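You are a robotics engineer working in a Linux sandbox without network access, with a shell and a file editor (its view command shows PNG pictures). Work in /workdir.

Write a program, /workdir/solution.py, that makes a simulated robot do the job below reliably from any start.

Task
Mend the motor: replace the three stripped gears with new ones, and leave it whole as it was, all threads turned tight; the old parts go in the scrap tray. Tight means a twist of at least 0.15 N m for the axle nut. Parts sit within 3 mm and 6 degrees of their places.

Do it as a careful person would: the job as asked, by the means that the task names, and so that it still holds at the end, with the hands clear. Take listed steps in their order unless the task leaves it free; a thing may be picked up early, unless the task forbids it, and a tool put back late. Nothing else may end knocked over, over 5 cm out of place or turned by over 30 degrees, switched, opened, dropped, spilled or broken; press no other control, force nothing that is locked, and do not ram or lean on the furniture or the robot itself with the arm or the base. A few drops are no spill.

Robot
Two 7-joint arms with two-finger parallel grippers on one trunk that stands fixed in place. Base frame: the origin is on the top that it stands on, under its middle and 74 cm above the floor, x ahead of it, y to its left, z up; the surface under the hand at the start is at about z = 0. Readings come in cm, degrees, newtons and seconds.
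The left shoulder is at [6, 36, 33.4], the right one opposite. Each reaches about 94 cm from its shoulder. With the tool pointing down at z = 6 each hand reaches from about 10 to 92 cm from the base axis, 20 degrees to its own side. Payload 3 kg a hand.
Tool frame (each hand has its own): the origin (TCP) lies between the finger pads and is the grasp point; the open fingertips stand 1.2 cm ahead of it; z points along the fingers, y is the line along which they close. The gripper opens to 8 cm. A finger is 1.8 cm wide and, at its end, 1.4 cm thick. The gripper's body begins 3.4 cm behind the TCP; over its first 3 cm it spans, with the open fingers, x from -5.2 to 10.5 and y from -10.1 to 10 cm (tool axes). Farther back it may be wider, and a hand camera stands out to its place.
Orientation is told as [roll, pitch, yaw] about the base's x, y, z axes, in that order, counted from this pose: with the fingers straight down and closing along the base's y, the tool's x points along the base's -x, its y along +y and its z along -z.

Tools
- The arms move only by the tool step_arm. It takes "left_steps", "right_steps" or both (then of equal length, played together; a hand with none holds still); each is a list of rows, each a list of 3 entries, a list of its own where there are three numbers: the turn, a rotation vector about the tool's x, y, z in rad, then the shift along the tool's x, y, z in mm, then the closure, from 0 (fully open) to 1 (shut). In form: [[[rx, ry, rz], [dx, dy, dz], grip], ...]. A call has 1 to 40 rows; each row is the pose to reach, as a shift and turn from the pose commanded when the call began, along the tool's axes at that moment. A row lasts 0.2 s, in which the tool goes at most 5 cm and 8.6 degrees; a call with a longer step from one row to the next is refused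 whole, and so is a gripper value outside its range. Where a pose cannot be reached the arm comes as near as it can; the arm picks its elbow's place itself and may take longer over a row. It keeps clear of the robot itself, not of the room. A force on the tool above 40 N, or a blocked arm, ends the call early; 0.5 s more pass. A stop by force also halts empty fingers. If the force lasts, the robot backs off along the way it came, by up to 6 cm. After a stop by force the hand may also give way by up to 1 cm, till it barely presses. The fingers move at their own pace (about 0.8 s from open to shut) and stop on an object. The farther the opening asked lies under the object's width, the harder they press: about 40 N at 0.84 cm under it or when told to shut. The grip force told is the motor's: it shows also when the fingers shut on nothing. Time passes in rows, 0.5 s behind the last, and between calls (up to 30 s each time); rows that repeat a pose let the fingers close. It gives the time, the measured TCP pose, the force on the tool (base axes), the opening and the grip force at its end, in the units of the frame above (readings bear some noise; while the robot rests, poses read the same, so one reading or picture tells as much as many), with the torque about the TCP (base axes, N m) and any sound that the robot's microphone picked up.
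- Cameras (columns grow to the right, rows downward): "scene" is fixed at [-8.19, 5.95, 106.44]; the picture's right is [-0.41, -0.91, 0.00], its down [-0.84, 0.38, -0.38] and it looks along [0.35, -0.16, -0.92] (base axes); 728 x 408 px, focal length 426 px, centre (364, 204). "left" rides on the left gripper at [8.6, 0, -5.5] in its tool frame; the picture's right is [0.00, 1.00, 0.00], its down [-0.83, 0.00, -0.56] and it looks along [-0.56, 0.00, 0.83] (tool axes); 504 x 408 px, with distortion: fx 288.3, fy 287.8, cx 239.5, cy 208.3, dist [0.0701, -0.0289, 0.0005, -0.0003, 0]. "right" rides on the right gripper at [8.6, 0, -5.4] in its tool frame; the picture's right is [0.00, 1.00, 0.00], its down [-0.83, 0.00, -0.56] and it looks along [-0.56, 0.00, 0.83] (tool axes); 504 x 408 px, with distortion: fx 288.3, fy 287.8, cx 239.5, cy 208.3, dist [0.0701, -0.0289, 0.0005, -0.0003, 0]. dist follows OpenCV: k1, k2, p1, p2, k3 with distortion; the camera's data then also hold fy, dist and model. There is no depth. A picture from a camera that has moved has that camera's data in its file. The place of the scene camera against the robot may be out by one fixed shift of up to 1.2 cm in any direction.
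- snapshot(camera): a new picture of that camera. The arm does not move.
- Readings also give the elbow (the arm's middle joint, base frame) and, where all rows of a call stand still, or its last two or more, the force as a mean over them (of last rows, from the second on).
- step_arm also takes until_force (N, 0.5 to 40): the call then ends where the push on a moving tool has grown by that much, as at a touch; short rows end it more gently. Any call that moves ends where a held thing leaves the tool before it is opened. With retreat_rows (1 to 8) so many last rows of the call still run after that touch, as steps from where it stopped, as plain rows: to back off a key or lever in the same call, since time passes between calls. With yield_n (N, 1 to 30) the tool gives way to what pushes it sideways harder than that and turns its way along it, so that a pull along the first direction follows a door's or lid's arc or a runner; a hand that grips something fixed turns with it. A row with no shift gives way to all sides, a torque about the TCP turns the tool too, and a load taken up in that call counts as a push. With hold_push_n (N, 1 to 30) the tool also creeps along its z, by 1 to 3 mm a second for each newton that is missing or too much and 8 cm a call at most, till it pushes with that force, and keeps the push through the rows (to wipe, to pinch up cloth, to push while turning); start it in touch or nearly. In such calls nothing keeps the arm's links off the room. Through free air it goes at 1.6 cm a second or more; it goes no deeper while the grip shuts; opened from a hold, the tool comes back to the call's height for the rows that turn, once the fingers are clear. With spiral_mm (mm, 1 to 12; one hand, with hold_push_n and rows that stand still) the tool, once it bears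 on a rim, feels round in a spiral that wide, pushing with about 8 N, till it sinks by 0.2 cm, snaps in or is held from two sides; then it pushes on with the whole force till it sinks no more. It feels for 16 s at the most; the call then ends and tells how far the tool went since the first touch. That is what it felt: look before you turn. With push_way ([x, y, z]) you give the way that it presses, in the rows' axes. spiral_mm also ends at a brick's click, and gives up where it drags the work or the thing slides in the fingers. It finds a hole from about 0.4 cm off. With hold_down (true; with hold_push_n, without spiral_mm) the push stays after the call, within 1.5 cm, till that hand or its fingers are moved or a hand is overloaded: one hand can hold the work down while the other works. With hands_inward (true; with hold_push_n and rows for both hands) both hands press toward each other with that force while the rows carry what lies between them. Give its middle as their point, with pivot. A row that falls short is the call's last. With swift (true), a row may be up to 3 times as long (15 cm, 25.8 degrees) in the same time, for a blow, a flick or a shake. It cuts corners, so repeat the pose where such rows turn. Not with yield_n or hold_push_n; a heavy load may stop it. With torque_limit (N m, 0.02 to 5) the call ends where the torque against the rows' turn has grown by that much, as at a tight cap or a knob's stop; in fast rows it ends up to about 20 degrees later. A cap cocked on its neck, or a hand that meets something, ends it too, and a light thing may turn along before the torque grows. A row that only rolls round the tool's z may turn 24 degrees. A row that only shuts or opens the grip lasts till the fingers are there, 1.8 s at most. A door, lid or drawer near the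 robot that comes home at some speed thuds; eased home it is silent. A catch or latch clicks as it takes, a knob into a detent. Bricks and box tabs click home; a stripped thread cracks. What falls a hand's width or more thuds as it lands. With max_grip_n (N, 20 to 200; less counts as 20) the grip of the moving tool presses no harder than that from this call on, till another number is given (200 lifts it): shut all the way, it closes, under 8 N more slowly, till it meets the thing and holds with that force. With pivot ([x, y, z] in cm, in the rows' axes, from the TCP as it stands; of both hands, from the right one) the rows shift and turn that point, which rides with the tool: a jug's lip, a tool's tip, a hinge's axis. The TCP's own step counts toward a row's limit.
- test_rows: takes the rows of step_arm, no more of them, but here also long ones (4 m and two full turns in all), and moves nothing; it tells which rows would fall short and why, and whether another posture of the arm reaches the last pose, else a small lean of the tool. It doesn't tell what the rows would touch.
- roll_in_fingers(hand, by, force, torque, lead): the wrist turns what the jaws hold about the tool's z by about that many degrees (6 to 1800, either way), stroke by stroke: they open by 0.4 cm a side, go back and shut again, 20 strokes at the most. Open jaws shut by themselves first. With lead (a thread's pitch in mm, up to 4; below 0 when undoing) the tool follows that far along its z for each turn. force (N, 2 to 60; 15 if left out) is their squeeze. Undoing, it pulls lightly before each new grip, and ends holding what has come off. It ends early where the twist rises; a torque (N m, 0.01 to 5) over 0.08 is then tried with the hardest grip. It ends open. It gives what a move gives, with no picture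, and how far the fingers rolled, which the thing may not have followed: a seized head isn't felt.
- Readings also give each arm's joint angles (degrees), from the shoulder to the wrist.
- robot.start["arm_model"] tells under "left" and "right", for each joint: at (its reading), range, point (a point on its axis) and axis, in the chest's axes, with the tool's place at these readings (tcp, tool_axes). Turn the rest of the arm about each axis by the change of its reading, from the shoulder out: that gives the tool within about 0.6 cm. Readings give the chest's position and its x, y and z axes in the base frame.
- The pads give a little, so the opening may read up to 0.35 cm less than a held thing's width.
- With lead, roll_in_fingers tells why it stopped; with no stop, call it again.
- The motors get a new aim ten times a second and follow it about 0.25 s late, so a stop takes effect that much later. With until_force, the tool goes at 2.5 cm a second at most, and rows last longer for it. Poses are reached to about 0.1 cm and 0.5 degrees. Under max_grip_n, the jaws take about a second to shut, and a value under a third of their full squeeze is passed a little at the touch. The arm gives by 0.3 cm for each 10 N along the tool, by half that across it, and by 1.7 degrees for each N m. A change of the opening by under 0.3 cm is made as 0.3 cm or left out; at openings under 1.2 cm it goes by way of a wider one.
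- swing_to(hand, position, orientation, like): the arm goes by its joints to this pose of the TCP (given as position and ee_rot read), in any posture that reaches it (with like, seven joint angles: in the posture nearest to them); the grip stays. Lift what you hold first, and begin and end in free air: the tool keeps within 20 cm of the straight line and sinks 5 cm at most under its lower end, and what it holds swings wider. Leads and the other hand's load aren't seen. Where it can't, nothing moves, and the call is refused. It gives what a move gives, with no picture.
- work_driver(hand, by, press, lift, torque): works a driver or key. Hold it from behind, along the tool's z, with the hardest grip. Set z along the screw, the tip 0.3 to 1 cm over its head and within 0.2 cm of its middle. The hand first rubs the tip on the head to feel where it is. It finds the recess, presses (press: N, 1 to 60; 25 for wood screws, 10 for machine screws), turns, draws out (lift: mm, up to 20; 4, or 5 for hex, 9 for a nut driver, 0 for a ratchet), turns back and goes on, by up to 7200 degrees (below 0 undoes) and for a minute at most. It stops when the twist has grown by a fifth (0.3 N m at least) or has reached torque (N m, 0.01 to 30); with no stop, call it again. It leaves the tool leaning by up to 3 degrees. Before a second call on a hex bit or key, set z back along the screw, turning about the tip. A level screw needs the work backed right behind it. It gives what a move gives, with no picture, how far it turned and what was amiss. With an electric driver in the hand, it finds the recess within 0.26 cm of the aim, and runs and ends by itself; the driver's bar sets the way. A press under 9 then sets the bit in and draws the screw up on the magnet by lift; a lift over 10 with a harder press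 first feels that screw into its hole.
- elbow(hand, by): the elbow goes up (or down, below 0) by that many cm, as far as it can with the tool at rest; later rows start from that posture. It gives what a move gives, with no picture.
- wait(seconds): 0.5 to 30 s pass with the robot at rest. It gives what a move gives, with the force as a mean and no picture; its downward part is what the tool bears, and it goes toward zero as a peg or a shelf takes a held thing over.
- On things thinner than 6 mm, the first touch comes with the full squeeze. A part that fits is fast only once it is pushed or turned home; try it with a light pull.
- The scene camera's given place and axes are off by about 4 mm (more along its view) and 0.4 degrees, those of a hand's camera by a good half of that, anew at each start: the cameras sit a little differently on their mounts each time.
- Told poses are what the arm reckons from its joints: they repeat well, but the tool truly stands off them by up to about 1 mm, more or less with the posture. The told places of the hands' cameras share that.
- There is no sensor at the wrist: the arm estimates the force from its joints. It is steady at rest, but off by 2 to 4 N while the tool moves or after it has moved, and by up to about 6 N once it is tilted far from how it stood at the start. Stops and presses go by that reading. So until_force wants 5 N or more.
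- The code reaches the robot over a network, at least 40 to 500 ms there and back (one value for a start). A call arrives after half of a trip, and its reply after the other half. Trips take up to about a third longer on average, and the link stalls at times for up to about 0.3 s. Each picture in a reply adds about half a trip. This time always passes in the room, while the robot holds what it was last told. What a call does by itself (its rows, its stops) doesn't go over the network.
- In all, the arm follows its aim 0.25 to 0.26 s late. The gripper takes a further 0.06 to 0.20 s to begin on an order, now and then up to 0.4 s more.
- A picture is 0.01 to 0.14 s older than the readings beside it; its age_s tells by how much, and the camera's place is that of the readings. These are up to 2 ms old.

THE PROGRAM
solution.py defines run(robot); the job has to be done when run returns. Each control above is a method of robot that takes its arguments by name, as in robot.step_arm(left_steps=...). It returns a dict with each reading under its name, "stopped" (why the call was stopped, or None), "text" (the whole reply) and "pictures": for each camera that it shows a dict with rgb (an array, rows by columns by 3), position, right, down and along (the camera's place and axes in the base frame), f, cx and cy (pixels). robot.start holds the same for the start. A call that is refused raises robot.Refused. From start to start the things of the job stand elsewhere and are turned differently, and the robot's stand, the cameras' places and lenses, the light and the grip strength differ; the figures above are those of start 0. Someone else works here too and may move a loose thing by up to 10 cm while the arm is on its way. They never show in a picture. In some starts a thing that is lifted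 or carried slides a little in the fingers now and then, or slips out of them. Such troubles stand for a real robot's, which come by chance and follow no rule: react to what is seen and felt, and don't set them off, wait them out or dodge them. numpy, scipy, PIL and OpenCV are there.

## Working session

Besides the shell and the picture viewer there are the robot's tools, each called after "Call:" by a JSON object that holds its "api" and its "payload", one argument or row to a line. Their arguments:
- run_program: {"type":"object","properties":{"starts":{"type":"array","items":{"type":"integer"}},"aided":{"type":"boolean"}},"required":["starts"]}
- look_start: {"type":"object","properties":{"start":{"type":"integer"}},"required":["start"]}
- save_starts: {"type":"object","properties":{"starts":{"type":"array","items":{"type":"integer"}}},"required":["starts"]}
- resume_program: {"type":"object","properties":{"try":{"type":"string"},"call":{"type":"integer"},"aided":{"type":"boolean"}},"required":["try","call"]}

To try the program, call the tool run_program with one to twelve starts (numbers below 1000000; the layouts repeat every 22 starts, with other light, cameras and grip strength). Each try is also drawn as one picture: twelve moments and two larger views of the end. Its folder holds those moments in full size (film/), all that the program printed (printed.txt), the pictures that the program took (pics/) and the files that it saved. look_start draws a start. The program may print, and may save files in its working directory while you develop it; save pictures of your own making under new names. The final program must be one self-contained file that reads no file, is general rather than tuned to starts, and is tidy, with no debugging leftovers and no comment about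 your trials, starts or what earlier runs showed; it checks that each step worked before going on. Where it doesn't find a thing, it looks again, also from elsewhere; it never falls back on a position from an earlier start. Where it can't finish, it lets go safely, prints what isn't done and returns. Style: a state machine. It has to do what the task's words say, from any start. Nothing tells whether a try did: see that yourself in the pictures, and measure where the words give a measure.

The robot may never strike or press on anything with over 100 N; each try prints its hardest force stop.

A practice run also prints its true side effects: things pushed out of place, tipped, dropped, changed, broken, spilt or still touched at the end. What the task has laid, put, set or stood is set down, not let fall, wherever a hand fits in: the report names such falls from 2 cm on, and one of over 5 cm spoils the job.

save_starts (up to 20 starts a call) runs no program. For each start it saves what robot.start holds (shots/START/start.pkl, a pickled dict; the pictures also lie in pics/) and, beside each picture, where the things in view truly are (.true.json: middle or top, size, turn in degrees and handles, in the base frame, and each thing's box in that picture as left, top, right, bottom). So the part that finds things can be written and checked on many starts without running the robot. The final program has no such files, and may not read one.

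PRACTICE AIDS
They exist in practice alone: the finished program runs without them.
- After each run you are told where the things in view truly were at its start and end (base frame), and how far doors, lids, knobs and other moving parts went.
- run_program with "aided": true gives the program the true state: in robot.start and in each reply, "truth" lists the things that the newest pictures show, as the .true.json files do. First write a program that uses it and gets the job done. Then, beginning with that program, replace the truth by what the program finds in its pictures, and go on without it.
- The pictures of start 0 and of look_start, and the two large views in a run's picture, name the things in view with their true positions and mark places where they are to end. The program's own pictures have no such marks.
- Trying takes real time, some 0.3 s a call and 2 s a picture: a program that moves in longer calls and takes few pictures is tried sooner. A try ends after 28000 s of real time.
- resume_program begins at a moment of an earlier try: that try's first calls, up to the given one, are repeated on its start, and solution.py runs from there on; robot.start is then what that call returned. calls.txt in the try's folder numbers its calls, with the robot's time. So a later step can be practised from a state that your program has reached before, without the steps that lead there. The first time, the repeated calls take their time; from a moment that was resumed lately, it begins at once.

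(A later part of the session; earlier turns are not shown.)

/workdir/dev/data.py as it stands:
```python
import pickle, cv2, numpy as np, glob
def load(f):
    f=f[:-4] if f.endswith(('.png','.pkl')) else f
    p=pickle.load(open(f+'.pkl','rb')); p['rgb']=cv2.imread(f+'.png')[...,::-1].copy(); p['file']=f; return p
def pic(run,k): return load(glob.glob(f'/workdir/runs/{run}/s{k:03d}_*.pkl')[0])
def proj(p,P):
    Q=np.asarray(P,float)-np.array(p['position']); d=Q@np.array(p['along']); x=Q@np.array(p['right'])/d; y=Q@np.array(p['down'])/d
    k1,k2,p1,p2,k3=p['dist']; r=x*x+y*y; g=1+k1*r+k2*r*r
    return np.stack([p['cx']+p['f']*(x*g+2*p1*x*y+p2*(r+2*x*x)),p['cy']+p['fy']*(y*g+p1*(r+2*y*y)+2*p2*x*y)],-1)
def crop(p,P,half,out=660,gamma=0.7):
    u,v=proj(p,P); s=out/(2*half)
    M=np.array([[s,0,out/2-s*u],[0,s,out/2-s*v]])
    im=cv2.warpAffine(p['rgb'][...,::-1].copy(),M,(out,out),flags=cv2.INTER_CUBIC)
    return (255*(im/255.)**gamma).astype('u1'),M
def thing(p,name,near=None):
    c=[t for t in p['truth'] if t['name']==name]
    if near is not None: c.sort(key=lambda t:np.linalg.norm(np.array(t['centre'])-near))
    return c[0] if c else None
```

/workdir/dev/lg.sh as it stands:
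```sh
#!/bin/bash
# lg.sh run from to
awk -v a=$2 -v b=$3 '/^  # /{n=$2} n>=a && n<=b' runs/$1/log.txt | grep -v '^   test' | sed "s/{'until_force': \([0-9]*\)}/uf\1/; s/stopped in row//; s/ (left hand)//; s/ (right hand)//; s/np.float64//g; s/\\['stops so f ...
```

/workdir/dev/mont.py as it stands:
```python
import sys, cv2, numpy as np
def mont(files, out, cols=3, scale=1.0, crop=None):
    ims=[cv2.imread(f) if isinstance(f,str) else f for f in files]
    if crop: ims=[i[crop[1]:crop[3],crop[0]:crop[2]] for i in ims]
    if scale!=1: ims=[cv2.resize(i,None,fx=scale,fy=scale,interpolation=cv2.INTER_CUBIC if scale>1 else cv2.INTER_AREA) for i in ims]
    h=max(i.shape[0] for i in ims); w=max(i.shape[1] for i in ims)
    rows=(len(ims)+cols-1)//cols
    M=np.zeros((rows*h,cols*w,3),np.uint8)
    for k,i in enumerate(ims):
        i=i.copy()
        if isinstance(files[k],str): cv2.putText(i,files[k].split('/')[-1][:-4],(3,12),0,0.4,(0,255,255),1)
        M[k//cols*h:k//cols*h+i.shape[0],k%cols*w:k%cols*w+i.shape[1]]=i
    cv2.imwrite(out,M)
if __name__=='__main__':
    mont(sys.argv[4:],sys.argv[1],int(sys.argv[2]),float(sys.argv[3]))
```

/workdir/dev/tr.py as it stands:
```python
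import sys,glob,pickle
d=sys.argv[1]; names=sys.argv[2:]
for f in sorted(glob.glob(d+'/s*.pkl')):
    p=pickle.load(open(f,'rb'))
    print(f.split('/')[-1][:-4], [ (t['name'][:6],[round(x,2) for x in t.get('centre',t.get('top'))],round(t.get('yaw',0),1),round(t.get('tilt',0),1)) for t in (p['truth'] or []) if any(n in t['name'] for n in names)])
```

```bash
cd /workdir && d=runs/040_start281; python dev/mont.py v/m.png 3 1 $d/s037*.png $d/s038*.png $d/s039*.png $d/s041*.png $d/s064*.png $d/s065*.png; python dev/tr.py $d "planet gear" | sed -n 35,48p | cut -c1-300; cat dev/jb.py dev/t28.py
```

```text
s034_reach_for_loose_part_new [('planet', [11.6, -8.0, 8.9], -153.0, 0), ('planet', [23.6, -31.8, 2.9], -53.0, 0), ('planet', [24.4, -39.3, 2.9], -22.0, 0)]
s035_recover_new [('planet', [11.6, -8.0, 8.9], -153.0, 0), ('planet', [23.4, -31.6, 3.3], -52.0, 22), ('planet', [24.4, -39.3, 2.9], -22.0, 0)]
s036_search_new [('planet', [11.6, -8.0, 8.9], -153.0, 0), ('planet', [23.4, -31.6, 3.3], -52.0, 22), ('planet', [24.4, -39.3, 2.9], -22.0, 0)]
s037_search_new [('planet', [11.6, -8.0, 8.9], -153.0, 0), ('planet', [23.4, -31.6, 3.3], -52.0, 22), ('planet', [24.4, -39.3, 2.9], -22.0, 0)]
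s038_search_new [('planet', [11.6, -8.0, 8.9], -153.0, 0), ('planet', [23.4, -31.6, 3.3], -52.0, 22), ('planet', [24.4, -39.3, 2.9], -22.0, 0)]
s039_carry_new [('planet', [11.6, -8.0, 8.9], -153.0, 0), ('planet', [23.3, -31.3, 8.4], -51.0, 22), ('planet', [24.4, -39.3, 2.9], -22.0, 0)]
s040_recover_new [('planet', [11.6, -8.0, 8.9], -153.0, 0), ('planet', [23.3, -31.3, 8.4], -51.0, 22), ('planet', [24.4, -39.3, 2.9], -22.0, 0)]
s041_carry_new [('planet', [11.6, -8.0, 8.9], -153.0, 0), ('planet', [40.4, 12.0, 45.2], 74.0, 22), ('planet', [24.4, -39.3, 2.9], -22.0, 0)]
s042_recover_new [('planet', [11.6, -8.0, 8.9], -153.0, 0), ('planet', [40.4, 12.0, 45.2], 74.0, 22), ('planet', [24.4, -39.3, 2.9], -22.0, 0)]
s043_carry_new [('planet', [11.6, -8.0, 8.9], -153.0, 0), ('planet', [40.4, 12.0, 45.2], 74.0, 22), ('planet', [24.4, -39.3, 2.9], -22.0, 0)]
s044_recover_new [('planet', [11.6, -8.0, 8.9], -153.0, 0), ('planet', [40.4, 12.0, 45.2], 74.0, 22), ('planet', [24.4, -39.3, 2.9], -22.0, 0)]
s045_carry_new [('planet', [11.6, -8.0, 8.9], -153.0, 0), ('planet', [40.4, 12.0, 45.2], 74.0, 22), ('planet', [24.4, -39.3, 2.9], -22.0, 0)]
s046_recover_new [('planet', [11.6, -8.0, 8.9], -153.0, 0), ('planet', [40.4, 12.0, 45.2], 74.0, 22), ('planet', [24.4, -39.3, 2.9], -22.0, 0)]
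s047_carry_new [('planet', [11.6, -8.0, 8.9], -153.0, 0), ('planet', [40.4, 12.0, 45.2], 74.0, 22), ('planet', [24.4, -39.3, 2.9], -22.0, 0)]
"""offline Job with the scene of a run"""
import sys, types, pickle, glob, re, time, numpy as np, cv2
sys.path.insert(0,'/workdir/dev')
from data import *; from mont import mont
S=types.ModuleType('S'); sys.modules['S']=S
exec(compile('\n\n'.join(open('/workdir/src/'+f).read() for f in ('a_head.py','b_arm.py','c_eyes.py','d_job.py')),'S','exec'),S.__dict__)
np.set_printoptions(precision=2,suppress=True,linewidth=200)
class R:
    start=pickle.load(open('/workdir/shots/0/start.pkl','rb')); Refused=KeyError
    def snapshot(s,camera): return {'pictures':{camera:s.p}}
def view(job,p):
    job.robot.p=p; a=job.arm; a.pose=np.r_[p['tcp'],p['ee']]; a.width=p['width']; v=S.View(a); v.p=p; return v
def job(run):
    j=S.Job(R()); line=[l for l in open(f'/workdir/runs/{run}/log.txt') if 'SURVEY' in l][-1]
    home,mount,tray,leaf,spot=[np.array(x.split(),float) for x in re.findall(r'\[([^]]*)\]',line)]
    fs=sorted(glob.glob(f'/workdir/runs/{run}/s*_survey_*.pkl'))[-6:]; ps=[load(f) for f in fs]
    j.arm=j.arms[ps[0]['cam']]; j.arm.mount=mount; j.arm.camera_place=np.mean([S.carried(np.linalg.inv(S.frame(np.r_[p['tcp'],p['ee']])),np.array(p['position'])) for p in ps],0); j.axle=home[:2]; j.tray=tray; j.leaflet=leaf; j.shell_spot=spot
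    vs=[view(j,p) for p in ps]; j.bench=S.Bench(vs[:3]); j.lettering=sum(S.lettering(v,home) for v in vs[3:])
    for part in (j.nut,j.spacer,j.shell): part.home=part.pose=S.at_height(home,part.kind.seat)
    g=[pose for _,pose in S.locate(vs[0],S.SHAPES[S.NEW_GEAR],S.pose_at(j.axle+[8,0],S.PEG_SEAT),40)][:3]
    j.pegs=[x[:2] for x in g]
    return j
def opened(j):
    for part in (j.nut,j.spacer,j.shell,j.plate): part.in_motor=False; part.pose=None
    j.shell.pose=S.pose_at(j.shell_spot,0)
    for k in range(3):
        out=180+120*k; j.old[k].home=j.new[k].home=S.pose_at(j.axle+S.PIN_CIRCLE*S.heading(out),8.3,out)
from jb import *
import os
def light(run):
    j=S.Job(R()); line=[l for l in open(f'/workdir/runs/{run}/log.txt') if 'SURVEY' in l][-1]
    home,mount,tray,leaf,spot=[np.array(x.split(),float) for x in re.findall(r'\[([^]]*)\]',line)]
    ps=[pickle.load(open(f,'rb')) for f in sorted(glob.glob(f'/workdir/runs/{run}/s*_survey_*.pkl'))[-6:]]
    j.arm=j.arms[ps[0]['cam']]; j.arm.mount=mount; j.arm.camera_place=np.mean([S.carried(np.linalg.inv(S.frame(np.r_[p['tcp'],p['ee']])),np.array(p['position'])) for p in ps],0); j.axle=home[:2]; j.tray=tray; j.leaflet=leaf
    return j
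def runs(pat='0[3]*'):
    return [os.path.basename(d) for d in sorted(glob.glob('/workdir/runs/'+pat)) if os.path.exists(d+'/log.txt') and 'SURVEY' in open(d+'/log.txt').read()]
if __name__=='__main__':
    out=[]
    for run in runs('02[789]*')+runs('03[3-6]*'):
        j=light(run)
        for f in sorted(glob.glob(f'/workdir/runs/{run}/s*.pkl')):
            if 'search' in f or 'recover' in f or not any(k in f for k in ('stripped','new','finish','survey')): continue
            p=load(f); v=view(j,p)
            r,g,b=np.moveaxis(np.log(cv2.GaussianBlur(v.image,(0,0),0.8)+3),-1,0); M=np.dstack([r-g,g-b,g-(r+b)/2,g])
            for t in p['truth'] or []:
                if t['name'] in('stripped gear','planet gear') and t['tilt']<3:
                    c=np.array(t['centre'])+[0,0,0.6]
                    if any(u is not t and 'gear' in u['name'] and 'centre' in u and np.linalg.norm(np.array(u['centre'])[:2]-c[:2])<4 and u['centre'][2]>c[2] for u in p['truth']): continue
                    pts=c+S.circle(1.5,0,count=8)[:,:3]
                    ok=v.shows(pts,[j.axle_solid])
                    if ok.sum()<7 or v.scale(c)<10 or (c[2]<9.8 and c[2]>9 and ('survey' in f or 'finish' in f)): continue
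                    out.append((t['name'][0]=='s',f,np.median(S.sample(M,v.pixels(pts[ok])),0),v.coloured('orange' if t['name'][0]=='s' else 'grey',pts[ok]).mean(),c))
    pickle.dump(out,open('/workdir/v/gearcol.pkl','wb'))
```

View /workdir/v/m.png

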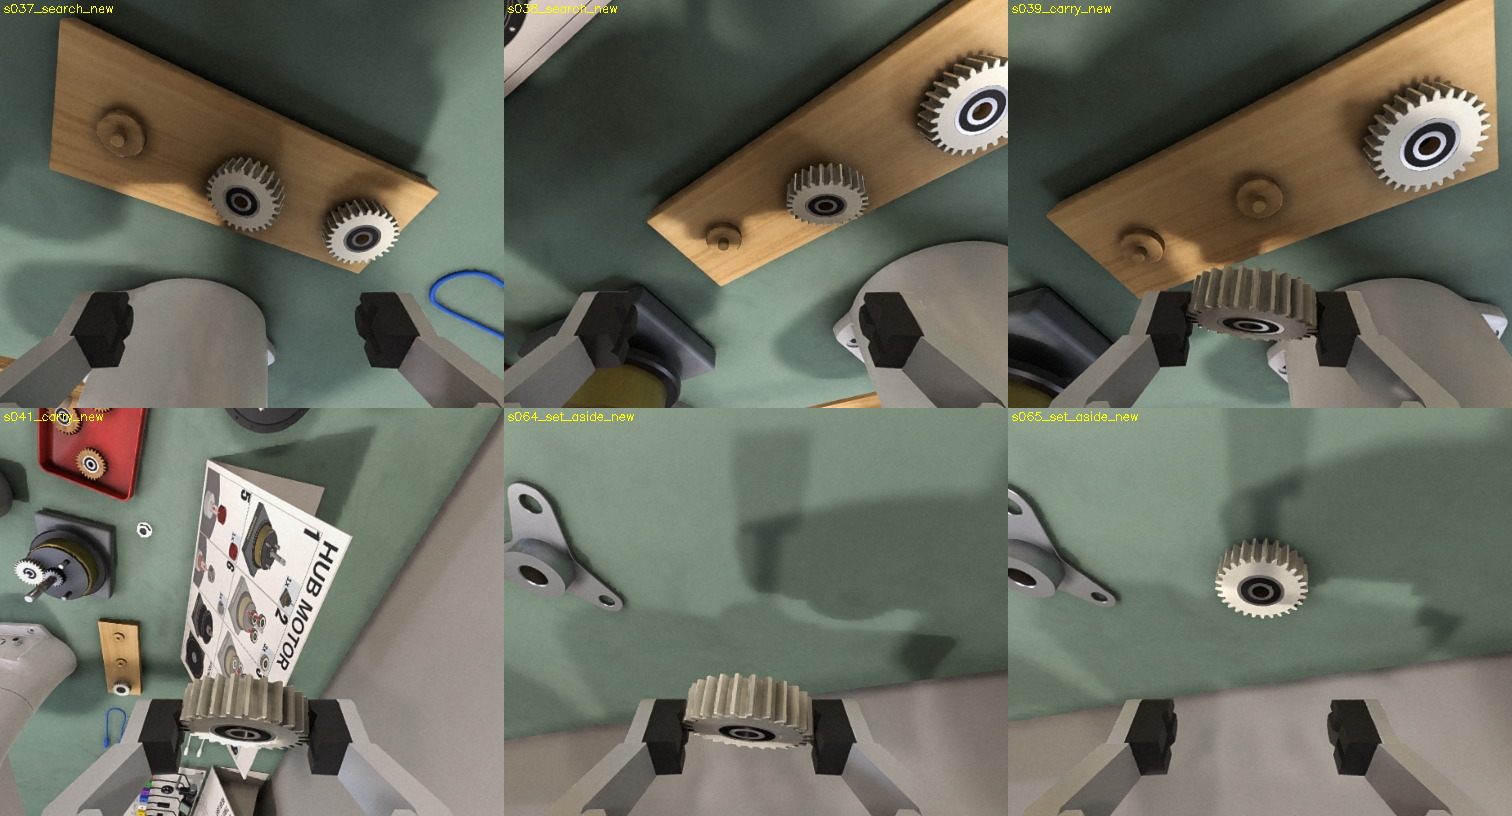

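```bash
cd /workdir && dev/lg.sh 040_start275 150 175 200 | grep -v elbow; grep -n "EXAMINE\|FOUND" runs/040_start275/log.txt | cut -c1-150;  dev/lg.sh 040_start275 418 470 200 | grep -v elbow; python dev/tr.py runs/040_start275 "stripped gear" | awk 'NR>18 && NR<100' | cut -c1-200 | uniq -f1 | head -40
```

```text
  # 153 424.3 r781   [16.85,-1.06,19.2] [0.0,0.3,-60.2] [-0.8,1.4,-2.1] 5.4 [37.2,-17.0,39.0,156.9,17.4,38.1,0.8]  
STATE grasp stripped gear
  # 154 425.9 r782   [16.58,-0.99,11.86] [-0.2,0.2,-60.6] [-1.0,1.6,-0.7] 5.4 [31.1,-1.3,43.5,159.0,3.0,22.1,11.1]  
  # 155 428.2 r785  uf7 [16.74,-0.94,9.69] [0.2,-0.1,-60.2] [-0.1,2.0,-1.4] 5.4 [30.9,4.6,40.7,158.7,-10.5,18.0,21.3]  
  # 157 430.0 r788   [16.75,-0.93,9.68] [0.2,-0.1,-60.2] [-0.1,1.9,-1.4] 4.2 [30.8,4.6,40.7,158.7,-10.6,18.0,21.3]  
STATE lift stripped gear
  # 158 431.7 r791   [16.73,-0.93,12.23] [0.2,-0.1,-60.2] [-1.9,0.5,-4.2] 4.2 [31.1,-2.3,43.6,159.2,3.6,22.5,11.2]  
  # 159 433.3 r793   [16.75,-0.87,18.85] [0.2,-0.1,-60.1] [-0.3,0.1,-3.0] 3.77 [37.2,-17.0,39.5,157.7,17.6,36.9,1.0]  
STATE carry stripped gear
   pic s024_carry_stripped (call 160)
TUMBLED IN HAND 0.2119774402549184 [ 14.7   -0.79  16.83 -79.3   -8.93 -87.69]
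carry: the part is not seen in the fingers
STATE recover stripped gear
   pic s025_recover_stripped (call 161)
  # 163 436.9 r801   [16.75,-0.87,18.84] [0.2,-0.1,-60.1] [-0.5,0.1,-3.0] 0.0 [37.2,-17.0,39.5,157.7,17.6,36.9,1.0] STOP  1: the held thing left the tool 
recover: the part has left the fingers
STATE recover stripped gear
   pic s026_recover_stripped (call 164)
  # 165 438.3 r803   [16.75,-0.87,18.84] [0.2,-0.1,-60.1] [-0.4,0.0,-3.0] 5.45 [37.2,-17.0,39.5,157.7,17.6,36.9,1.0]  
  # 167 439.5 r804   [16.75,-0.86,19.18] [0.2,-0.1,-60.1] [0.1,2.3,-0.6] 5.45 [37.4,-17.6,39.2,157.5,17.9,37.6,0.7]  
STATE search stripped gear
  # 170 444.1 r808   [15.06,1.96,21.17] [0.0,-0.2,-120.3] [0.2,0.8,-1.9] 8.0 [70.1,-23.2,5.6,162.6,3.6,40.4,-47.8]  
   pic s027_search_stripped (call 171)
  # 173 448.6 r814   [14.98,2.04,21.23] [0.0,-0.1,150.3] [-1.0,1.2,-1.7] 8.0 [85.6,-23.7,-11.6,162.6,-7.0,40.9,-129.5]  
   pic s028_search_stripped (call 174)
222:  . EXAMINE [ 25.73 -11.27   2.1 ] 0.08824635964726768 [ 27.52 -13.68  -0.33  51.38 -10.54  98.67]
229:  . EXAMINE [ 25.74 -18.75   2.1 ] 0.21143610779731523 [ 27.29 -17.5    0.01  51.   -12.3  100.36]
236:  . EXAMINE [ 20.29 -11.27   2.1 ] 0.11793063191998449 [ 21.91 -10.56   1.59  55.54  -7.54   5.84]
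247:  . EXAMINE [16.17 -6.97  0.6 ] -0.04197270649445324 [16.07 -6.74  0.13  5.79  6.87 -1.13]
260:  . EXAMINE [ 26.81 -11.82   2.1 ] 0.13956780269211028 [ 27.2  -14.03  -0.95  62.22 -17.91 -81.39]
265:  . EXAMINE [ 21.38 -11.27   2.1 ] 0.1254696535417934 [  22.21  -11.6     1.09   85.59    4.04 -179.57]
272:  . EXAMINE [ 26.81 -15.08   2.1 ] 0.14593273817289998 [ 27.9  -13.88   1.23  66.49   5.08 -74.21]
282:  . EXAMINE [ 25.8  -26.27   2.1 ] 0.1374100237045695 [ 27.75 -27.03   0.86 -78.28  -5.08  89.42]
289:  . EXAMINE [ 20.85 -18.21   2.1 ] 0.12137327458827916 [ 20.87 -17.01   1.35  49.68   4.94 -94.14]
302:  . EXAMINE [ 21.38 -16.71   2.1 ] 0.09909548943405136 [ 20.84 -17.1    1.31  48.67   2.04 -91.91]
309:  . EXAMINE [ 21.39 -24.73   2.1 ] 0.07455694323832122 [ 21.64 -24.48   2.5   47.36  -2.45 -93.86]
321:  . EXAMINE [ 20.3  -19.29   2.1 ] 0.06492004500562476 [ 20.72 -20.93   0.33 -85.55   0.42  90.94]
332:  . EXAMINE [ 20.83 -12.36   2.1 ] 0.08168941768660441 [ 20.66 -13.18   1.09  84.51 -11.   -88.32]
339:  . EXAMINE [ 20.91 -25.72   2.1 ] 0.09022613708594189 [ 20.88 -25.25   1.27  43.38 -27.34 -63.31]
350:  . EXAMINE [ 26.35 -30.62   2.1 ] 0.13718446930660855 [ 27.76 -29.45   0.83  76.28   1.57 -89.92]
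378:  . EXAMINE [37.89 43.26  0.6 ] 0.11229978143626307 [34.88 46.48  3.07 67.65  1.89 27.72]
393:  . EXAMINE [ 20.91 -27.36   2.1 ] 0.10512784045410062 [ 20.44 -26.31   0.78  49.28  -8.97 -81.27]
411:  . EXAMINE [16.58 -1.75  8.9 ] 0.46085870583120536 [ 16.48  -1.42  10.02  51.45  -4.23 -28.44]
412:FOUND [ 16.48  -1.42  10.02  51.45  -4.23 -28.44]
721:  . EXAMINE [57.4  39.59  0.6 ] 0.5548420515917325 [57.43 39.66  0.04 -0.37 -1.82 56.01]
722:FOUND [57.42 39.64  0.    0.    0.   56.01]
  # 418 860.9 r1415   [17.09,1.47,15.48] [-0.2,0.3,179.9] [-1.8,1.3,-0.7] 8.0 [51.5,-12.1,22.9,162.6,9.0,28.9,-114.0]  
   pic s087_search_stripped (call 419)
  . EXAMINE [16.58 -1.75  8.9 ] 0.46085870583120536 [ 16.48  -1.42  10.02  51.45  -4.23 -28.44]
FOUND [ 16.48  -1.42  10.02  51.45  -4.23 -28.44]
STATE reach_for_loose_part stripped gear
  # 422 872.5 r1431   [16.26,-1.81,16.57] [0.2,-19.0,88.4] [-2.6,-0.1,-1.3] 6.0 [59.7,-0.4,16.9,144.2,-5.6,54.8,-191.1]  
STATE grasp stripped gear
  # 423 873.7 r1432   [16.25,-1.76,12.55] [0.2,-19.1,88.4] [-1.4,1.8,-1.5] 6.0 [59.3,5.4,16.8,144.9,-8.4,48.8,-188.6]  
  # 424 875.7 r1434  uf7 [16.21,-1.84,10.56] [-0.3,-19.1,88.1] [-1.7,2.0,-1.1] 6.0 [59.4,8.6,16.6,144.9,-10.9,45.8,-186.8]  
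  # 426 877.6 r1436   [16.21,-1.84,10.56] [-0.3,-19.0,88.1] [-1.6,2.0,-1.2] 3.92 [59.4,8.6,16.6,144.9,-10.9,45.8,-186.8]  
STATE lift stripped gear
  # 427 879.2 r1438   [16.23,-1.84,13.06] [-0.3,-19.0,88.1] [-1.4,1.1,-3.8] 3.92 [59.0,4.7,17.4,144.9,-8.7,49.4,-188.5]  
  # 428 880.2 r1439   [16.16,-1.83,15.57] [-0.3,-19.0,88.1] [-1.6,0.5,-2.2] 3.92 [58.9,0.9,17.9,144.5,-6.8,53.1,-190.1]  
STATE carry stripped gear
   pic s088_carry_stripped (call 429)
  . HELD [   0.23   -0.25   -0.65   33.98  -12.13 -113.97] [   0.09   -0.22   -0.6    34.06  -12.32 -114.56]
STATE scrap stripped gear
  # 432 887.1 r1450   [31.88,18.55,21.84] [0.1,-0.1,-150.2] [-1.3,2.0,-1.8] 3.92 [27.9,-33.1,7.2,168.8,5.9,44.2,-120.4]  
   pic s089_scrap_stripped (call 433)
  . TRAY [((0.8697037206583879), array([26.15, 27.8 ,  0.  ,  0.  ,  0.  , 88.31]))] [25.86 27.81 -0.   -0.01 -0.   88.62]
  # 435 894.4 r1464   [26.27,29.85,14.36] [7.8,28.4,-45.5] [-1.2,0.2,-1.7] 3.92 [-8.4,-29.9,45.4,173.5,6.3,54.2,-24.2]  
  # 436 897.5 r1468   [26.37,29.95,5.64] [8.1,28.3,-44.7] [-2.6,0.9,-2.0] 3.92 [-45.6,-59.6,107.5,166.7,65.2,60.4,-58.8]  
  # 437 899.7 r1471  uf7 [26.35,29.84,3.33] [8.1,28.3,-44.7] [-3.0,0.5,-2.4] 3.92 [-49.0,-61.9,113.8,164.7,70.7,59.7,-60.4]  
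  # 438 901.5 r1473  uf6 [26.34,29.82,2.97] [8.1,28.3,-44.7] [-2.2,2.1,-2.1] 3.92 [-49.7,-61.9,114.8,164.4,71.4,59.3,-60.6]  ["left hand out of reach, approached as far as the arm can: row 6 (row 6: t
  # 439 902.8 r1476  uf6 [26.34,29.82,2.97] [8.1,28.3,-44.7] [-2.3,2.1,-2.1] 3.92 [-49.7,-61.9,114.8,164.4,71.4,59.3,-60.6]  ["left hand out of reach, approached as far as the arm can: row 3 (row 3: t
scrap: something lies in the way
STATE recover stripped gear
   pic s090_recover_stripped (call 440)
  # 442 905.1 r1480   [26.25,29.9,8.56] [8.1,28.3,-44.7] [-2.3,0.7,-2.6] 3.92 [-39.6,-61.6,99.3,168.4,60.4,65.5,-58.0]  
  # 443 908.6 r1485   [26.34,29.94,42.02] [8.1,28.3,-44.7] [-2.0,0.6,-3.4] 3.92 [-36.7,-74.7,42.6,145.8,12.0,106.3,-67.7]  
  # 444 911.4 r1490 swing_to  [40.4,11.83,45.94] [-0.2,0.0,-75.0] [-1.8,2.3,-3.9] 3.8 [34.4,-25.2,0.5,125.6,0.3,79.7,-40.2]  
STATE carry stripped gear
   pic s091_carry_stripped (call 445)
  . HELD [   0.09   -0.22   -0.6    34.06  -12.32 -114.56] [   0.31   -0.26   -0.54   38.42  -16.8  -118.57]
STATE scrap stripped gear
  # 447 916.9 r1500   [26.2,19.05,20.17] [0.3,24.9,-89.6] [-0.4,0.1,-2.7] 3.8 [37.9,-28.2,12.9,165.9,-11.8,61.0,-33.9]  
   pic s092_scrap_stripped (call 448)
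  . TRAY [((0.867930838196516), array([25.89, 27.76, -0.  ,  0.  ,  0.  , 88.76]))] [26.15 27.8   0.    0.    0.   88.31]
  # 451 923.9 r1511   [27.84,32.19,14.33] [8.3,30.4,-0.3] [-3.6,2.3,-2.3] 3.8 [9.7,-15.7,2.1,166.4,-2.2,60.5,10.7]  
  # 452 926.0 r1515   [27.76,32.27,5.69] [7.7,30.2,-0.1] [-1.5,1.7,-2.6] 3.8 [8.8,4.0,1.9,166.0,-3.6,41.0,12.0]  
  # 453 928.4 r1519  uf7 [27.68,32.27,3.27] [8.3,30.2,0.3] [-2.2,0.6,-3.2] 3.8 [9.1,10.1,1.5,164.9,-5.0,36.3,13.6]  
  # 454 931.2 r1524  uf6 [27.71,32.25,2.31] [8.2,30.2,0.3] [-1.8,0.9,-2.1] 3.8 [9.1,12.5,1.4,164.4,-5.3,34.3,13.8] STOP  11: touch 
  # 455 932.2 r1527   [27.73,32.26,2.4] [8.0,30.2,0.2] [-1.5,0.6,-0.2] 5.4 [8.9,12.3,1.5,164.4,-5.1,34.4,13.5]  
  # 456 933.6 r1529   [27.64,32.25,8.26] [8.2,30.1,0.3] [-2.3,1.0,-2.0] 5.4 [9.0,-2.5,2.2,167.0,-3.1,46.6,12.0]  
   pic s093_scrap_stripped (call 457)
STATE move_done stripped gear
STATE next_move stripped gear
STATE reach_into_motor stripped gear
  # 459 937.8 r1535   [16.67,4.95,19.35] [0.1,0.4,49.3] [-0.4,-0.7,-2.8] 5.4 [30.8,-33.3,47.1,165.7,35.8,44.2,94.8]  
STATE grasp stripped gear
  # 460 939.5 r1536   [16.82,4.89,11.92] [-0.3,-0.2,49.8] [-1.5,1.3,-2.8] 5.4 [21.2,-14.4,58.6,167.5,31.7,23.2,99.1]  
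  # 461 941.7 r1538  uf7 [16.69,4.85,9.74] [0.1,0.1,49.7] [-0.9,2.3,-0.8] 5.4 [13.0,-6.7,64.3,167.8,22.5,16.3,105.2]  
  # 463 943.5 r1541   [16.67,4.88,9.73] [0.2,0.1,49.3] [-1.5,1.4,-0.1] 4.2 [13.1,-6.7,64.2,167.9,22.4,16.3,104.8]  
STATE lift stripped gear
  # 464 945.2 r1544   [16.66,4.92,12.24] [0.2,0.1,49.3] [-0.6,1.7,-2.1] 4.2 [22.3,-15.3,57.6,167.4,32.9,24.6,97.8]  
  # 465 946.8 r1546   [16.64,4.87,18.83] [0.2,0.1,49.3] [-2.0,0.9,-3.7] 4.2 [30.2,-32.2,48.1,165.7,35.7,43.2,95.1]  
STATE carry stripped gear
   pic s094_carry_stripped (call 466)
  . HELD [ 0.04 -0.04 -1.43 -0.21 -0.06 10.29] [ 0.11 -0.01 -1.43 -0.22 -0.06 10.49]
STATE scrap stripped gear
  # 469 954.7 r1558   [25.34,20.35,18.84] [0.3,22.9,-83.2] [-1.8,0.8,-2.8] 4.2 [69.5,-31.2,-24.7,168.0,-28.1,64.1,-15.5]  
  # 470 955.9 r1560   [25.69,20.93,14.58] [0.0,24.3,-90.0] [-3.1,0.6,-3.2] 4.2 [69.2,-22.5,-26.1,170.0,-33.0,54.1,-18.4]  
   pic s095_scrap_stripped (call 471)
s018_carry_retaining [('stripp', [11.6, 2.0, 8.9], 180.0, 0), ('stripp', [16.7, -0.9, 8.9], -60.0, 0), ('stripp', [16.7, 4.9, 8.9], 60.0, 0)]
s019_set_aside_retaining []
s021_carry_stripped [('stripp', [11.7, 2.0, 18.1], 180.0, 0), ('stripp', [16.7, -0.9, 8.9], -60.0, 0), ('stripp', [16.7, 4.9, 8.9], 60.0, 0)]
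s022_scrap_stripped [('stripp', [27.1, 25.5, 13.9], 1.0, 23)]
s023_scrap_stripped [('stripp', [27.1, 25.5, 1.0], 0.0, 0)]
s024_carry_stripped [('stripp', [16.2, -1.7, 10.3], -45.0, 55), ('stripp', [16.7, 4.9, 8.9], 60.0, 0)]
s025_recover_stripped [('stripp', [16.2, -1.7, 10.3], -46.0, 53), ('stripp', [16.7, 4.9, 8.9], 60.0, 0)]
s028_search_stripped [('stripp', [27.1, 25.5, 1.0], 0.0, 0), ('stripp', [16.2, -1.7, 10.3], -46.0, 53), ('stripp', [16.7, 4.9, 8.9], 60.0, 0)]
s029_search_stripped [('stripp', [16.2, -1.7, 10.3], -46.0, 53), ('stripp', [16.7, 4.9, 8.9], 60.0, 0)]
s031_search_stripped []
s035_search_stripped [('stripp', [16.2, -1.7, 10.3], -46.0, 53)]
s037_search_stripped [('stripp', [16.2, -1.7, 10.3], -46.0, 53), ('stripp', [16.7, 4.9, 8.9], 60.0, 0)]
s038_search_stripped [('stripp', [16.2, -1.7, 10.3], -46.0, 53)]
s039_search_stripped [('stripp', [16.2, -1.7, 10.3], -46.0, 53), ('stripp', [16.7, 4.9, 8.9], 60.0, 0)]
s041_search_stripped [('stripp', [27.1, 25.5, 1.0], 0.0, 0), ('stripp', [16.2, -1.7, 10.3], -46.0, 53), ('stripp', [16.7, 4.9, 8.9], 60.0, 0)]
s042_search_stripped []
s045_search_stripped [('stripp', [16.2, -1.7, 10.3], -46.0, 53)]
s046_search_stripped []
s053_search_stripped [('stripp', [27.1, 25.5, 1.0], 0.0, 0), ('stripp', [16.2, -1.7, 10.3], -46.0, 53), ('stripp', [16.7, 4.9, 8.9], 60.0, 0)]
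s054_search_stripped []
s058_search_stripped [('stripp', [27.1, 25.5, 1.0], 0.0, 0), ('stripp', [16.2, -1.7, 10.3], -46.0, 53), ('stripp', [16.7, 4.9, 8.9], 60.0, 0)]
s060_search_stripped []
s070_search_stripped [('stripp', [16.2, -1.7, 10.3], -46.0, 53), ('stripp', [16.7, 4.9, 8.9], 60.0, 0)]
s071_search_stripped [('stripp', [27.1, 25.5, 1.0], 0.0, 0)]
s073_search_stripped []
s076_search_stripped [('stripp', [27.1, 25.5, 1.0], 0.0, 0)]
s078_search_stripped []
s079_search_stripped [('stripp', [27.1, 25.5, 1.0], 0.0, 0)]
s081_search_stripped [('stripp', [16.2, -1.7, 10.3], -46.0, 53), ('stripp', [16.7, 4.9, 8.9], 60.0, 0)]
s082_search_stripped []
s084_search_stripped [('stripp', [27.1, 25.5, 1.0], 0.0, 0), ('stripp', [16.2, -1.7, 10.3], -46.0, 53), ('stripp', [16.7, 4.9, 8.9], 60.0, 0)]
s085_search_stripped [('stripp', [16.2, -1.7, 10.3], -46.0, 53)]
s086_search_stripped [('stripp', [27.1, 25.5, 1.0], 0.0, 0), ('stripp', [16.2, -1.7, 10.3], -46.0, 53), ('stripp', [16.7, 4.9, 8.9], 60.0, 0)]
s087_search_stripped [('stripp', [16.2, -1.7, 10.3], -46.0, 53), ('stripp', [16.7, 4.9, 8.9], 60.0, 0)]
s088_carry_stripped [('stripp', [27.1, 25.5, 1.0], 0.0, 0), ('stripp', [16.2, -1.8, 15.3], -46.0, 54), ('stripp', [16.7, 4.9, 8.9], 60.0, 0)]
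s089_scrap_stripped [('stripp', [27.1, 25.5, 1.0], 0.0, 0), ('stripp', [31.8, 18.5, 21.6], 73.0, 38)]
s090_recover_stripped [('stripp', [27.1, 25.5, 1.0], 0.0, 0), ('stripp', [26.3, 29.9, 2.7], 179.0, 18)]
s091_carry_stripped [('stripp', [40.3, 12.0, 45.9], 145.0, 43), ('stripp', [16.7, 4.9, 8.9], 60.0, 0)]
s092_scrap_stripped [('stripp', [27.1, 25.5, 1.0], 0.0, 0), ('stripp', [26.2, 19.2, 20.2], 133.0, 32), ('stripp', [16.7, 4.9, 8.9], 60.0, 0)]
s093_scrap_stripped [('stripp', [27.1, 24.8, 1.0], 0.0, 0), ('stripp', [27.6, 31.8, 1.0], -135.0, 0)]
```

```bash
cd /workdir && d=runs/040_start275; python dev/mont.py v/m.png 3 1 $d/s024*.png $d/s027*.png $d/s028*.png $d/s029*.png $d/s030*.png $d/s085*.png
```

```text
(no output)
```

View /workdir/v/m.png

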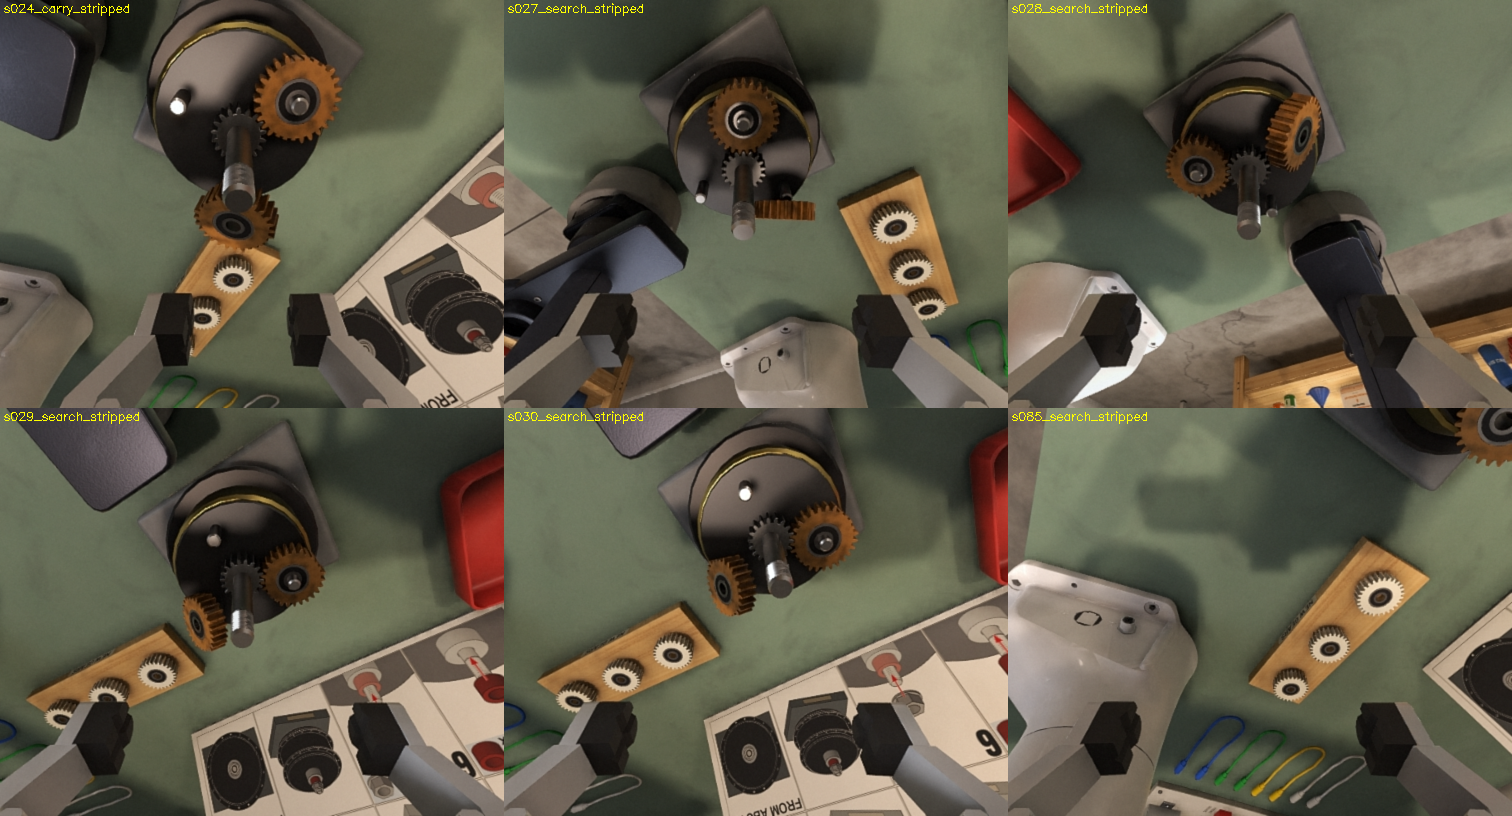

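```bash
cd /workdir && dev/lg.sh 040_start277 342 350 220 | grep -v elbow; python dev/tr.py runs/040_start277 "axle spacer" | uniq -f1 | tail -8 | cut -c1-150;  dev/lg.sh 040_start282 302 310 220 | grep -v elbow; python dev/tr.py runs/040_start282 "retaining plate" | uniq -f1 | tail -12 | cut -c1-150; dev/lg.sh 040_start282 272 296 220 | grep -v elbow; dev/lg.sh 040_start274 170 190 220
```

```text
  # 342 743.9 r1235   [50.06,37.96,10.27] [-0.1,0.2,0.2] [1.3,1.8,0.8] 3.57 [13.8,9.4,-15.2,148.5,6.5,22.8,-7.1]  
  # 343 744.7 r1236   [49.93,37.93,7.4] [0.0,-0.3,-0.4] [0.5,-0.7,-0.5] 3.57 [12.3,14.2,-12.9,148.4,10.4,17.7,-10.4]  
   pic s054_reach_for_loose_part_spacer (call 344)
STATE grasp spacer
  # 345 746.4 r1239   [50.07,37.9,3.54] [0.0,0.2,0.0] [0.5,1.1,0.6] 3.57 [9.4,21.3,-9.0,146.2,14.5,13.2,-13.2]  
  # 346 748.6 r1242  uf7 [50.03,37.93,1.36] [0.0,0.1,0.1] [1.0,-0.7,-0.8] 3.57 [7.3,25.3,-6.6,145.0,16.1,10.3,-14.5]  
  # 348 750.0 r1243   [50.02,37.93,1.36] [0.0,-0.4,0.1] [1.4,-0.5,-0.1] 0.0 [7.1,25.3,-6.3,145.3,16.3,9.5,-14.6]  
grasp: the part has left the fingers
STATE recover spacer
   pic s055_recover_spacer (call 349)
  # 350 751.5 r1244   [50.01,37.93,1.35] [0.0,-0.4,0.1] [1.4,-0.6,-0.1] 3.39 [7.1,25.3,-6.3,145.3,16.3,9.5,-14.6]  
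s055_recover_spacer [('axle s', [57.5, 39.3, 0.7], -58.0, 0)]
s060_carry_spacer [('axle s', [57.5, 39.3, 5.6], -58.0, 0)]
s061_fit_spacer [('axle s', [15.0, -8.0, 18.3], -145.0, 1)]
s062_check_seat_spacer [('axle s', [15.0, -8.0, 13.7], -145.0, 0)]
s063_reach_for_loose_part_axle []
s065_fit_axle [('axle s', [15.0, -8.0, 13.7], -145.0, 0)]
s066_check_seat_axle [('axle s', [15.0, -8.0, 13.6], -145.0, 0)]
s067_finish_ []
  # 302 676.5 r1207   [53.55,44.48,46.11] [0.0,38.2,59.7] [1.8,-4.1,1.4] 4.22 [-1.5,4.5,-20.6,94.7,25.4,111.4,40.1]  
  # 303 679.5 r1210   [54.18,45.99,7.94] [-0.2,39.7,66.4] [2.1,-3.4,1.9] 4.22 [-3.3,31.7,-18.4,116.0,38.9,70.9,19.3]  
   pic s048_reach_for_loose_part_retaining (call 304)
STATE grasp retaining plate
  # 305 681.5 r1213   [54.24,46.77,4.12] [-0.4,40.1,66.3] [1.6,-3.1,1.3] 4.22 [-5.0,37.2,-17.2,113.6,40.7,69.1,16.6]  
  # 306 683.7 r1214  uf7 [54.27,46.84,1.88] [0.2,40.3,66.7] [1.8,-3.4,1.7] 4.22 [-5.6,40.4,-16.5,112.0,41.4,68.1,15.9]  
  # 308 684.9 r1215   [54.27,46.85,1.87] [0.2,40.3,66.7] [1.9,-3.4,2.0] 0.0 [-5.6,40.4,-16.5,112.0,41.4,68.1,15.9]  
grasp: the part has left the fingers
STATE recover retaining plate
   pic s049_recover_retaining (call 309)
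  # 310 686.3 r1217   [54.27,46.85,1.87] [0.2,40.2,66.7] [1.9,-3.4,2.1] 3.81 [-5.6,40.4,-16.5,112.0,41.4,68.1,15.9]  
s021_carry_retaining [('retain', [14.1, -7.9, 18.1], -96.0, 0)]
s022_set_aside_retaining [('retain', [53.6, 45.1, 6.7], -23.0, 0)]
s023_set_aside_retaining [('retain', [53.6, 45.1, 0.7], -24.0, 0)]
s024_carry_stripped []
s025_scrap_stripped [('retain', [53.6, 45.1, 0.7], -24.0, 0)]
s026_scrap_stripped []
s048_reach_for_loose_part_retaining [('retain', [53.9, 46.3, 0.7], -23.0, 0)]
s049_recover_retaining [('retain', [55.2, 50.7, 0.7], -24.0, 0)]
s054_carry_retaining [('retain', [55.3, 50.6, 5.7], -24.0, 0)]
s055_fit_retaining [('retain', [15.3, -8.8, 18.3], 32.0, 0)]
s056_check_seat_retaining [('retain', [15.4, -8.8, 10.3], 30.0, 0)]
s057_reach_for_loose_part_hub []
  # 272 605.7 r1082   [30.08,-16.37,19.14] [0.4,0.1,-31.4] [1.6,-2.7,-0.1] 4.22 [47.1,16.2,18.7,120.5,-7.7,44.8,39.3]  
  # 273 608.7 r1087   [16.64,-5.23,18.99] [0.3,0.0,46.0] [1.7,-2.1,-0.1] 4.22 [53.9,-7.3,22.2,150.3,4.8,36.8,118.0]  
   pic s043_fit_new (call 274)
  . HELD [  0.06   0.01  -1.37   0.13  -0.04 147.08] [ -0.16   0.04  -1.19  -0.33  -0.79 147.62]
  # 275 611.2 r1092   [16.89,-5.05,12.75] [-1.0,-0.1,45.5] [0.7,-2.4,-0.2] 4.22 [-31.1,-8.5,109.6,151.9,17.4,25.4,108.5]  
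  # 276 612.4 r1094   [16.81,-5.07,11.84] [-0.7,-0.6,45.3] [1.0,-2.0,-0.2] 4.22 [-33.4,-12.4,113.3,151.0,24.7,25.9,103.4]  
  # 277 614.1 r1097  uf7 [16.85,-5.11,11.64] [-0.7,-0.6,45.3] [1.3,-0.7,1.8] 4.22 [-34.3,-12.9,114.4,150.9,25.6,25.8,102.6] STOP  6: touch 
AGAIN new gear [ 0.01 -0.07  0.15  0.   -0.11  0.03]
  # 278 615.6 r1099  uf10 [16.85,-5.13,11.64] [-0.7,-0.6,45.3] [0.1,-2.0,2.3] 4.22 [-34.3,-12.9,114.4,150.9,25.8,25.8,102.5] STOP  5: touch 
AGAIN new gear [ 0.01 -0.09  0.15  0.   -0.11  0.03]
SPIRAL new gear [ 0.01 -0.09  0.15  0.   -0.11  0.03]
  # 279 632.8 r1136  {'hold_push_n': 8, 'spiral_mm': 3, 'push_way': [0.010471784116245792, 0.012216330969339832, 0.9998705431179931]} [16.85,-5.38,11.64] [-0.9,-0.5,43.9] [2.8,-3.1,7.2] 4.22 [-32.9,-14.4,113.6,150.3,28.8
fit: the bore does not find its post
STATE recover new gear
   pic s044_recover_new (call 280)
  # 282 635.4 r1142   [16.8,-5.27,18.68] [-0.9,-0.5,44.9] [0.4,-4.3,-1.0] 4.22 [4.1,-21.0,74.7,149.4,30.8,40.1,98.3]  
  # 283 638.0 r1147   [16.77,-5.3,42.01] [-0.9,-0.5,44.9] [0.7,-2.6,-1.0] 4.22 [17.2,-38.4,46.4,129.3,26.5,79.7,96.8]  
  # 284 642.0 r1154 swing_to  [40.39,11.92,46.01] [-0.1,0.0,-74.7] [1.1,-3.9,-0.4] 4.22 [34.3,-25.3,0.5,125.6,0.4,79.7,-40.0]  
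STATE carry new gear
   pic s045_carry_new (call 285)
  . HELD [ -0.16   0.04  -1.19  -0.33  -0.79 147.62] [  0.4    0.02  -1.19  -0.33  -0.79 146.36]
STATE fit new gear
  # 287 647.8 r1163   [16.35,-5.25,38.55] [-1.0,-0.6,45.9] [0.6,-2.7,0.7] 4.22 [19.7,-37.2,47.3,134.0,26.6,74.2,98.9]  
  # 288 650.0 r1165   [16.42,-5.48,18.84] [-0.6,-0.2,46.7] [1.3,-1.6,2.0] 4.22 [7.9,-17.8,70.9,149.5,26.3,39.2,103.7]  
   pic s046_fit_new (call 289)
  . HELD [  0.4    0.02  -1.19  -0.33  -0.79 146.36] [  0.43   0.03  -1.19  -0.33  -0.78 146.84]
  # 290 652.1 r1170   [16.39,-5.4,12.74] [-0.7,-0.9,46.2] [0.3,-1.3,0.4] 4.22 [-25.0,-13.9,105.8,150.4,26.7,28.3,103.6]  
  # 291 653.3 r1171   [16.43,-5.47,11.85] [-0.6,-0.2,46.2] [1.5,-2.4,0.5] 4.22 [-30.2,-14.9,111.4,150.2,30.3,27.2,100.7]  
  # 292 655.0 r1174  uf7 [16.42,-5.46,11.54] [-0.6,-0.2,46.2] [1.1,-2.4,2.3] 4.22 [-31.5,-15.5,113.0,150.0,31.5,26.9,99.9] STOP  6: touch 
AGAIN new gear [ 0.   -0.    0.06  0.11  0.27  0.15]
  # 293 656.4 r1177  uf10 [16.41,-5.43,11.5] [-0.6,-0.2,46.2] [0.6,-1.2,2.6] 4.22 [-31.5,-15.5,113.0,150.1,31.6,26.9,99.8] STOP  4: touch 
AGAIN new gear [-0.01  0.03  0.02  0.11  0.27  0.15]
SPIRAL new gear [-0.01  0.03  0.02  0.11  0.27  0.15]
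  # 294 660.0 r1186  {'hold_push_n': 8, 'spiral_mm': 3, 'push_way': [0.003490651415223732, 0.01047172031855341, 0.9999390773573495]} [16.39,-5.35,9.63] [-0.5,-0.3,46.0] [0.6,-3.0,3.2] 4.22 [-38.4,-18.8,121.1,149.2,38.1,2
  # 295 661.2 r1189  uf10 [16.39,-5.38,9.63] [-0.5,-0.3,46.0] [1.3,-2.3,1.7] 4.22 [-38.4,-18.9,121.1,149.2,38.2,25.6,94.9] STOP  2: touch 
  . FIT new gear [-0.03  0.08  0.15  0.21  0.17 -0.05]
  # 296 662.4 r1191   [16.4,-5.37,9.63] [-0.5,-0.3,46.0] [1.7,-2.6,1.1] 5.41 [-38.4,-18.9,121.2,149.2,38.3,25.6,94.9]  
  # 170 443.8 r706   [16.69,9.12,9.73] [-0.1,0.0,-50.4] [-0.5,0.5,0.5] 4.2 [-42.2,-24.4,124.3,141.7,41.8,30.9,97.5]  
STATE lift stripped gear
  # 171 445.4 r710   [16.7,9.07,12.24] [-0.1,0.0,-50.3] [-1.4,-1.2,-1.8] 4.2 [-35.9,-20.9,116.8,142.6,36.0,32.9,101.4]  
  # 172 446.9 r712   [16.7,9.04,18.82] [-0.1,0.0,-50.4] [-1.2,-0.4,-1.6] 4.2 [-11.0,-22.9,89.3,141.9,34.2,43.8,102.4]  
STATE carry stripped gear
   pic s024_carry_stripped (call 173)
  . HELD [ 0.01  0.04 -1.43  0.1   0.02 -9.69] [  0.08  -0.    -1.43   0.1    0.01 -10.04]
STATE scrap stripped gear
  # 177 454.6 r730   [23.9,20.07,21.87] [0.1,-0.1,86.1] [-1.6,-0.6,-0.7] 4.2 [-61.1,-21.6,130.8,116.5,21.2,50.8,-28.1]  
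  # 178 458.3 r735   [23.66,30.74,21.83] [-0.3,-0.1,-165.4] [0.0,1.5,-0.7] 4.2 [-82.1,-34.2,152.1,91.0,18.2,59.0,-129.8]  
ROLLED OVER [ -82.1  -34.2  152.1   91.    18.2   59.  -129.8]
  # 179 460.7 r739   [23.57,30.75,41.92] [-0.3,0.0,-165.4] [0.8,0.4,-1.3] 4.2 [-74.8,-31.6,136.1,69.7,21.5,86.4,-130.1]  
  # 180 465.3 r747 swing_to  [40.4,-11.92,45.99] [0.0,0.1,75.1] [-0.3,0.5,-0.2] 4.2 [34.3,-25.3,0.5,125.7,0.2,79.7,-40.3]  
  # 182 470.4 r755   [23.3,28.1,46.04] [-0.3,0.0,-170.7] [0.3,-0.4,0.1] 4.2 [60.6,21.3,18.8,71.9,-6.7,87.5,-110.8]  
  # 183 471.2 r757   [23.48,30.44,46.01] [0.2,0.0,-164.7] [0.2,0.5,-1.8] 4.2 [62.4,28.1,19.5,61.9,-9.1,91.6,-115.8]  
  # 184 474.4 r762   [23.63,30.82,13.87] [-0.4,0.0,-165.2] [-0.3,0.1,0.3] 4.2 [61.5,38.7,16.2,93.2,-13.0,49.6,-112.1]  
   pic s025_scrap_stripped (call 185)
  # 186 476.2 r767   [23.6,30.7,5.2] [0.1,0.1,-164.9] [-0.1,0.8,-0.3] 4.2 [63.8,47.5,13.2,91.8,-14.7,42.4,-111.3]  
  # 187 478.4 r771  uf7 [23.61,30.7,2.83] [0.1,0.1,-164.9] [0.4,0.7,0.2] 4.2 [64.0,50.3,12.8,90.7,-15.3,40.8,-111.0]  
  # 188 481.4 r775  uf6 [23.66,30.74,1.89] [-0.3,-0.2,-164.9] [0.2,0.8,0.1] 4.2 [63.8,51.4,13.0,90.3,-15.4,39.9,-111.2] STOP  12: touch 
  # 189 482.4 r777   [23.63,30.67,1.87] [-0.3,-0.2,-164.9] [0.4,0.6,-0.1] 5.4 [63.8,51.3,13.0,90.5,-15.4,39.7,-111.1]  
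  # 190 483.7 r778   [23.62,30.66,7.86] [-0.3,-0.2,-164.9] [-0.5,-0.9,0.0] 5.4 [62.2,44.6,15.0,92.9,-14.6,44.3,-111.5]  
   pic s026_scrap_stripped (call 191)
STATE move_done stripped gear
STATE next_move stripped gear
STATE reach_into_motor stripped gear
```

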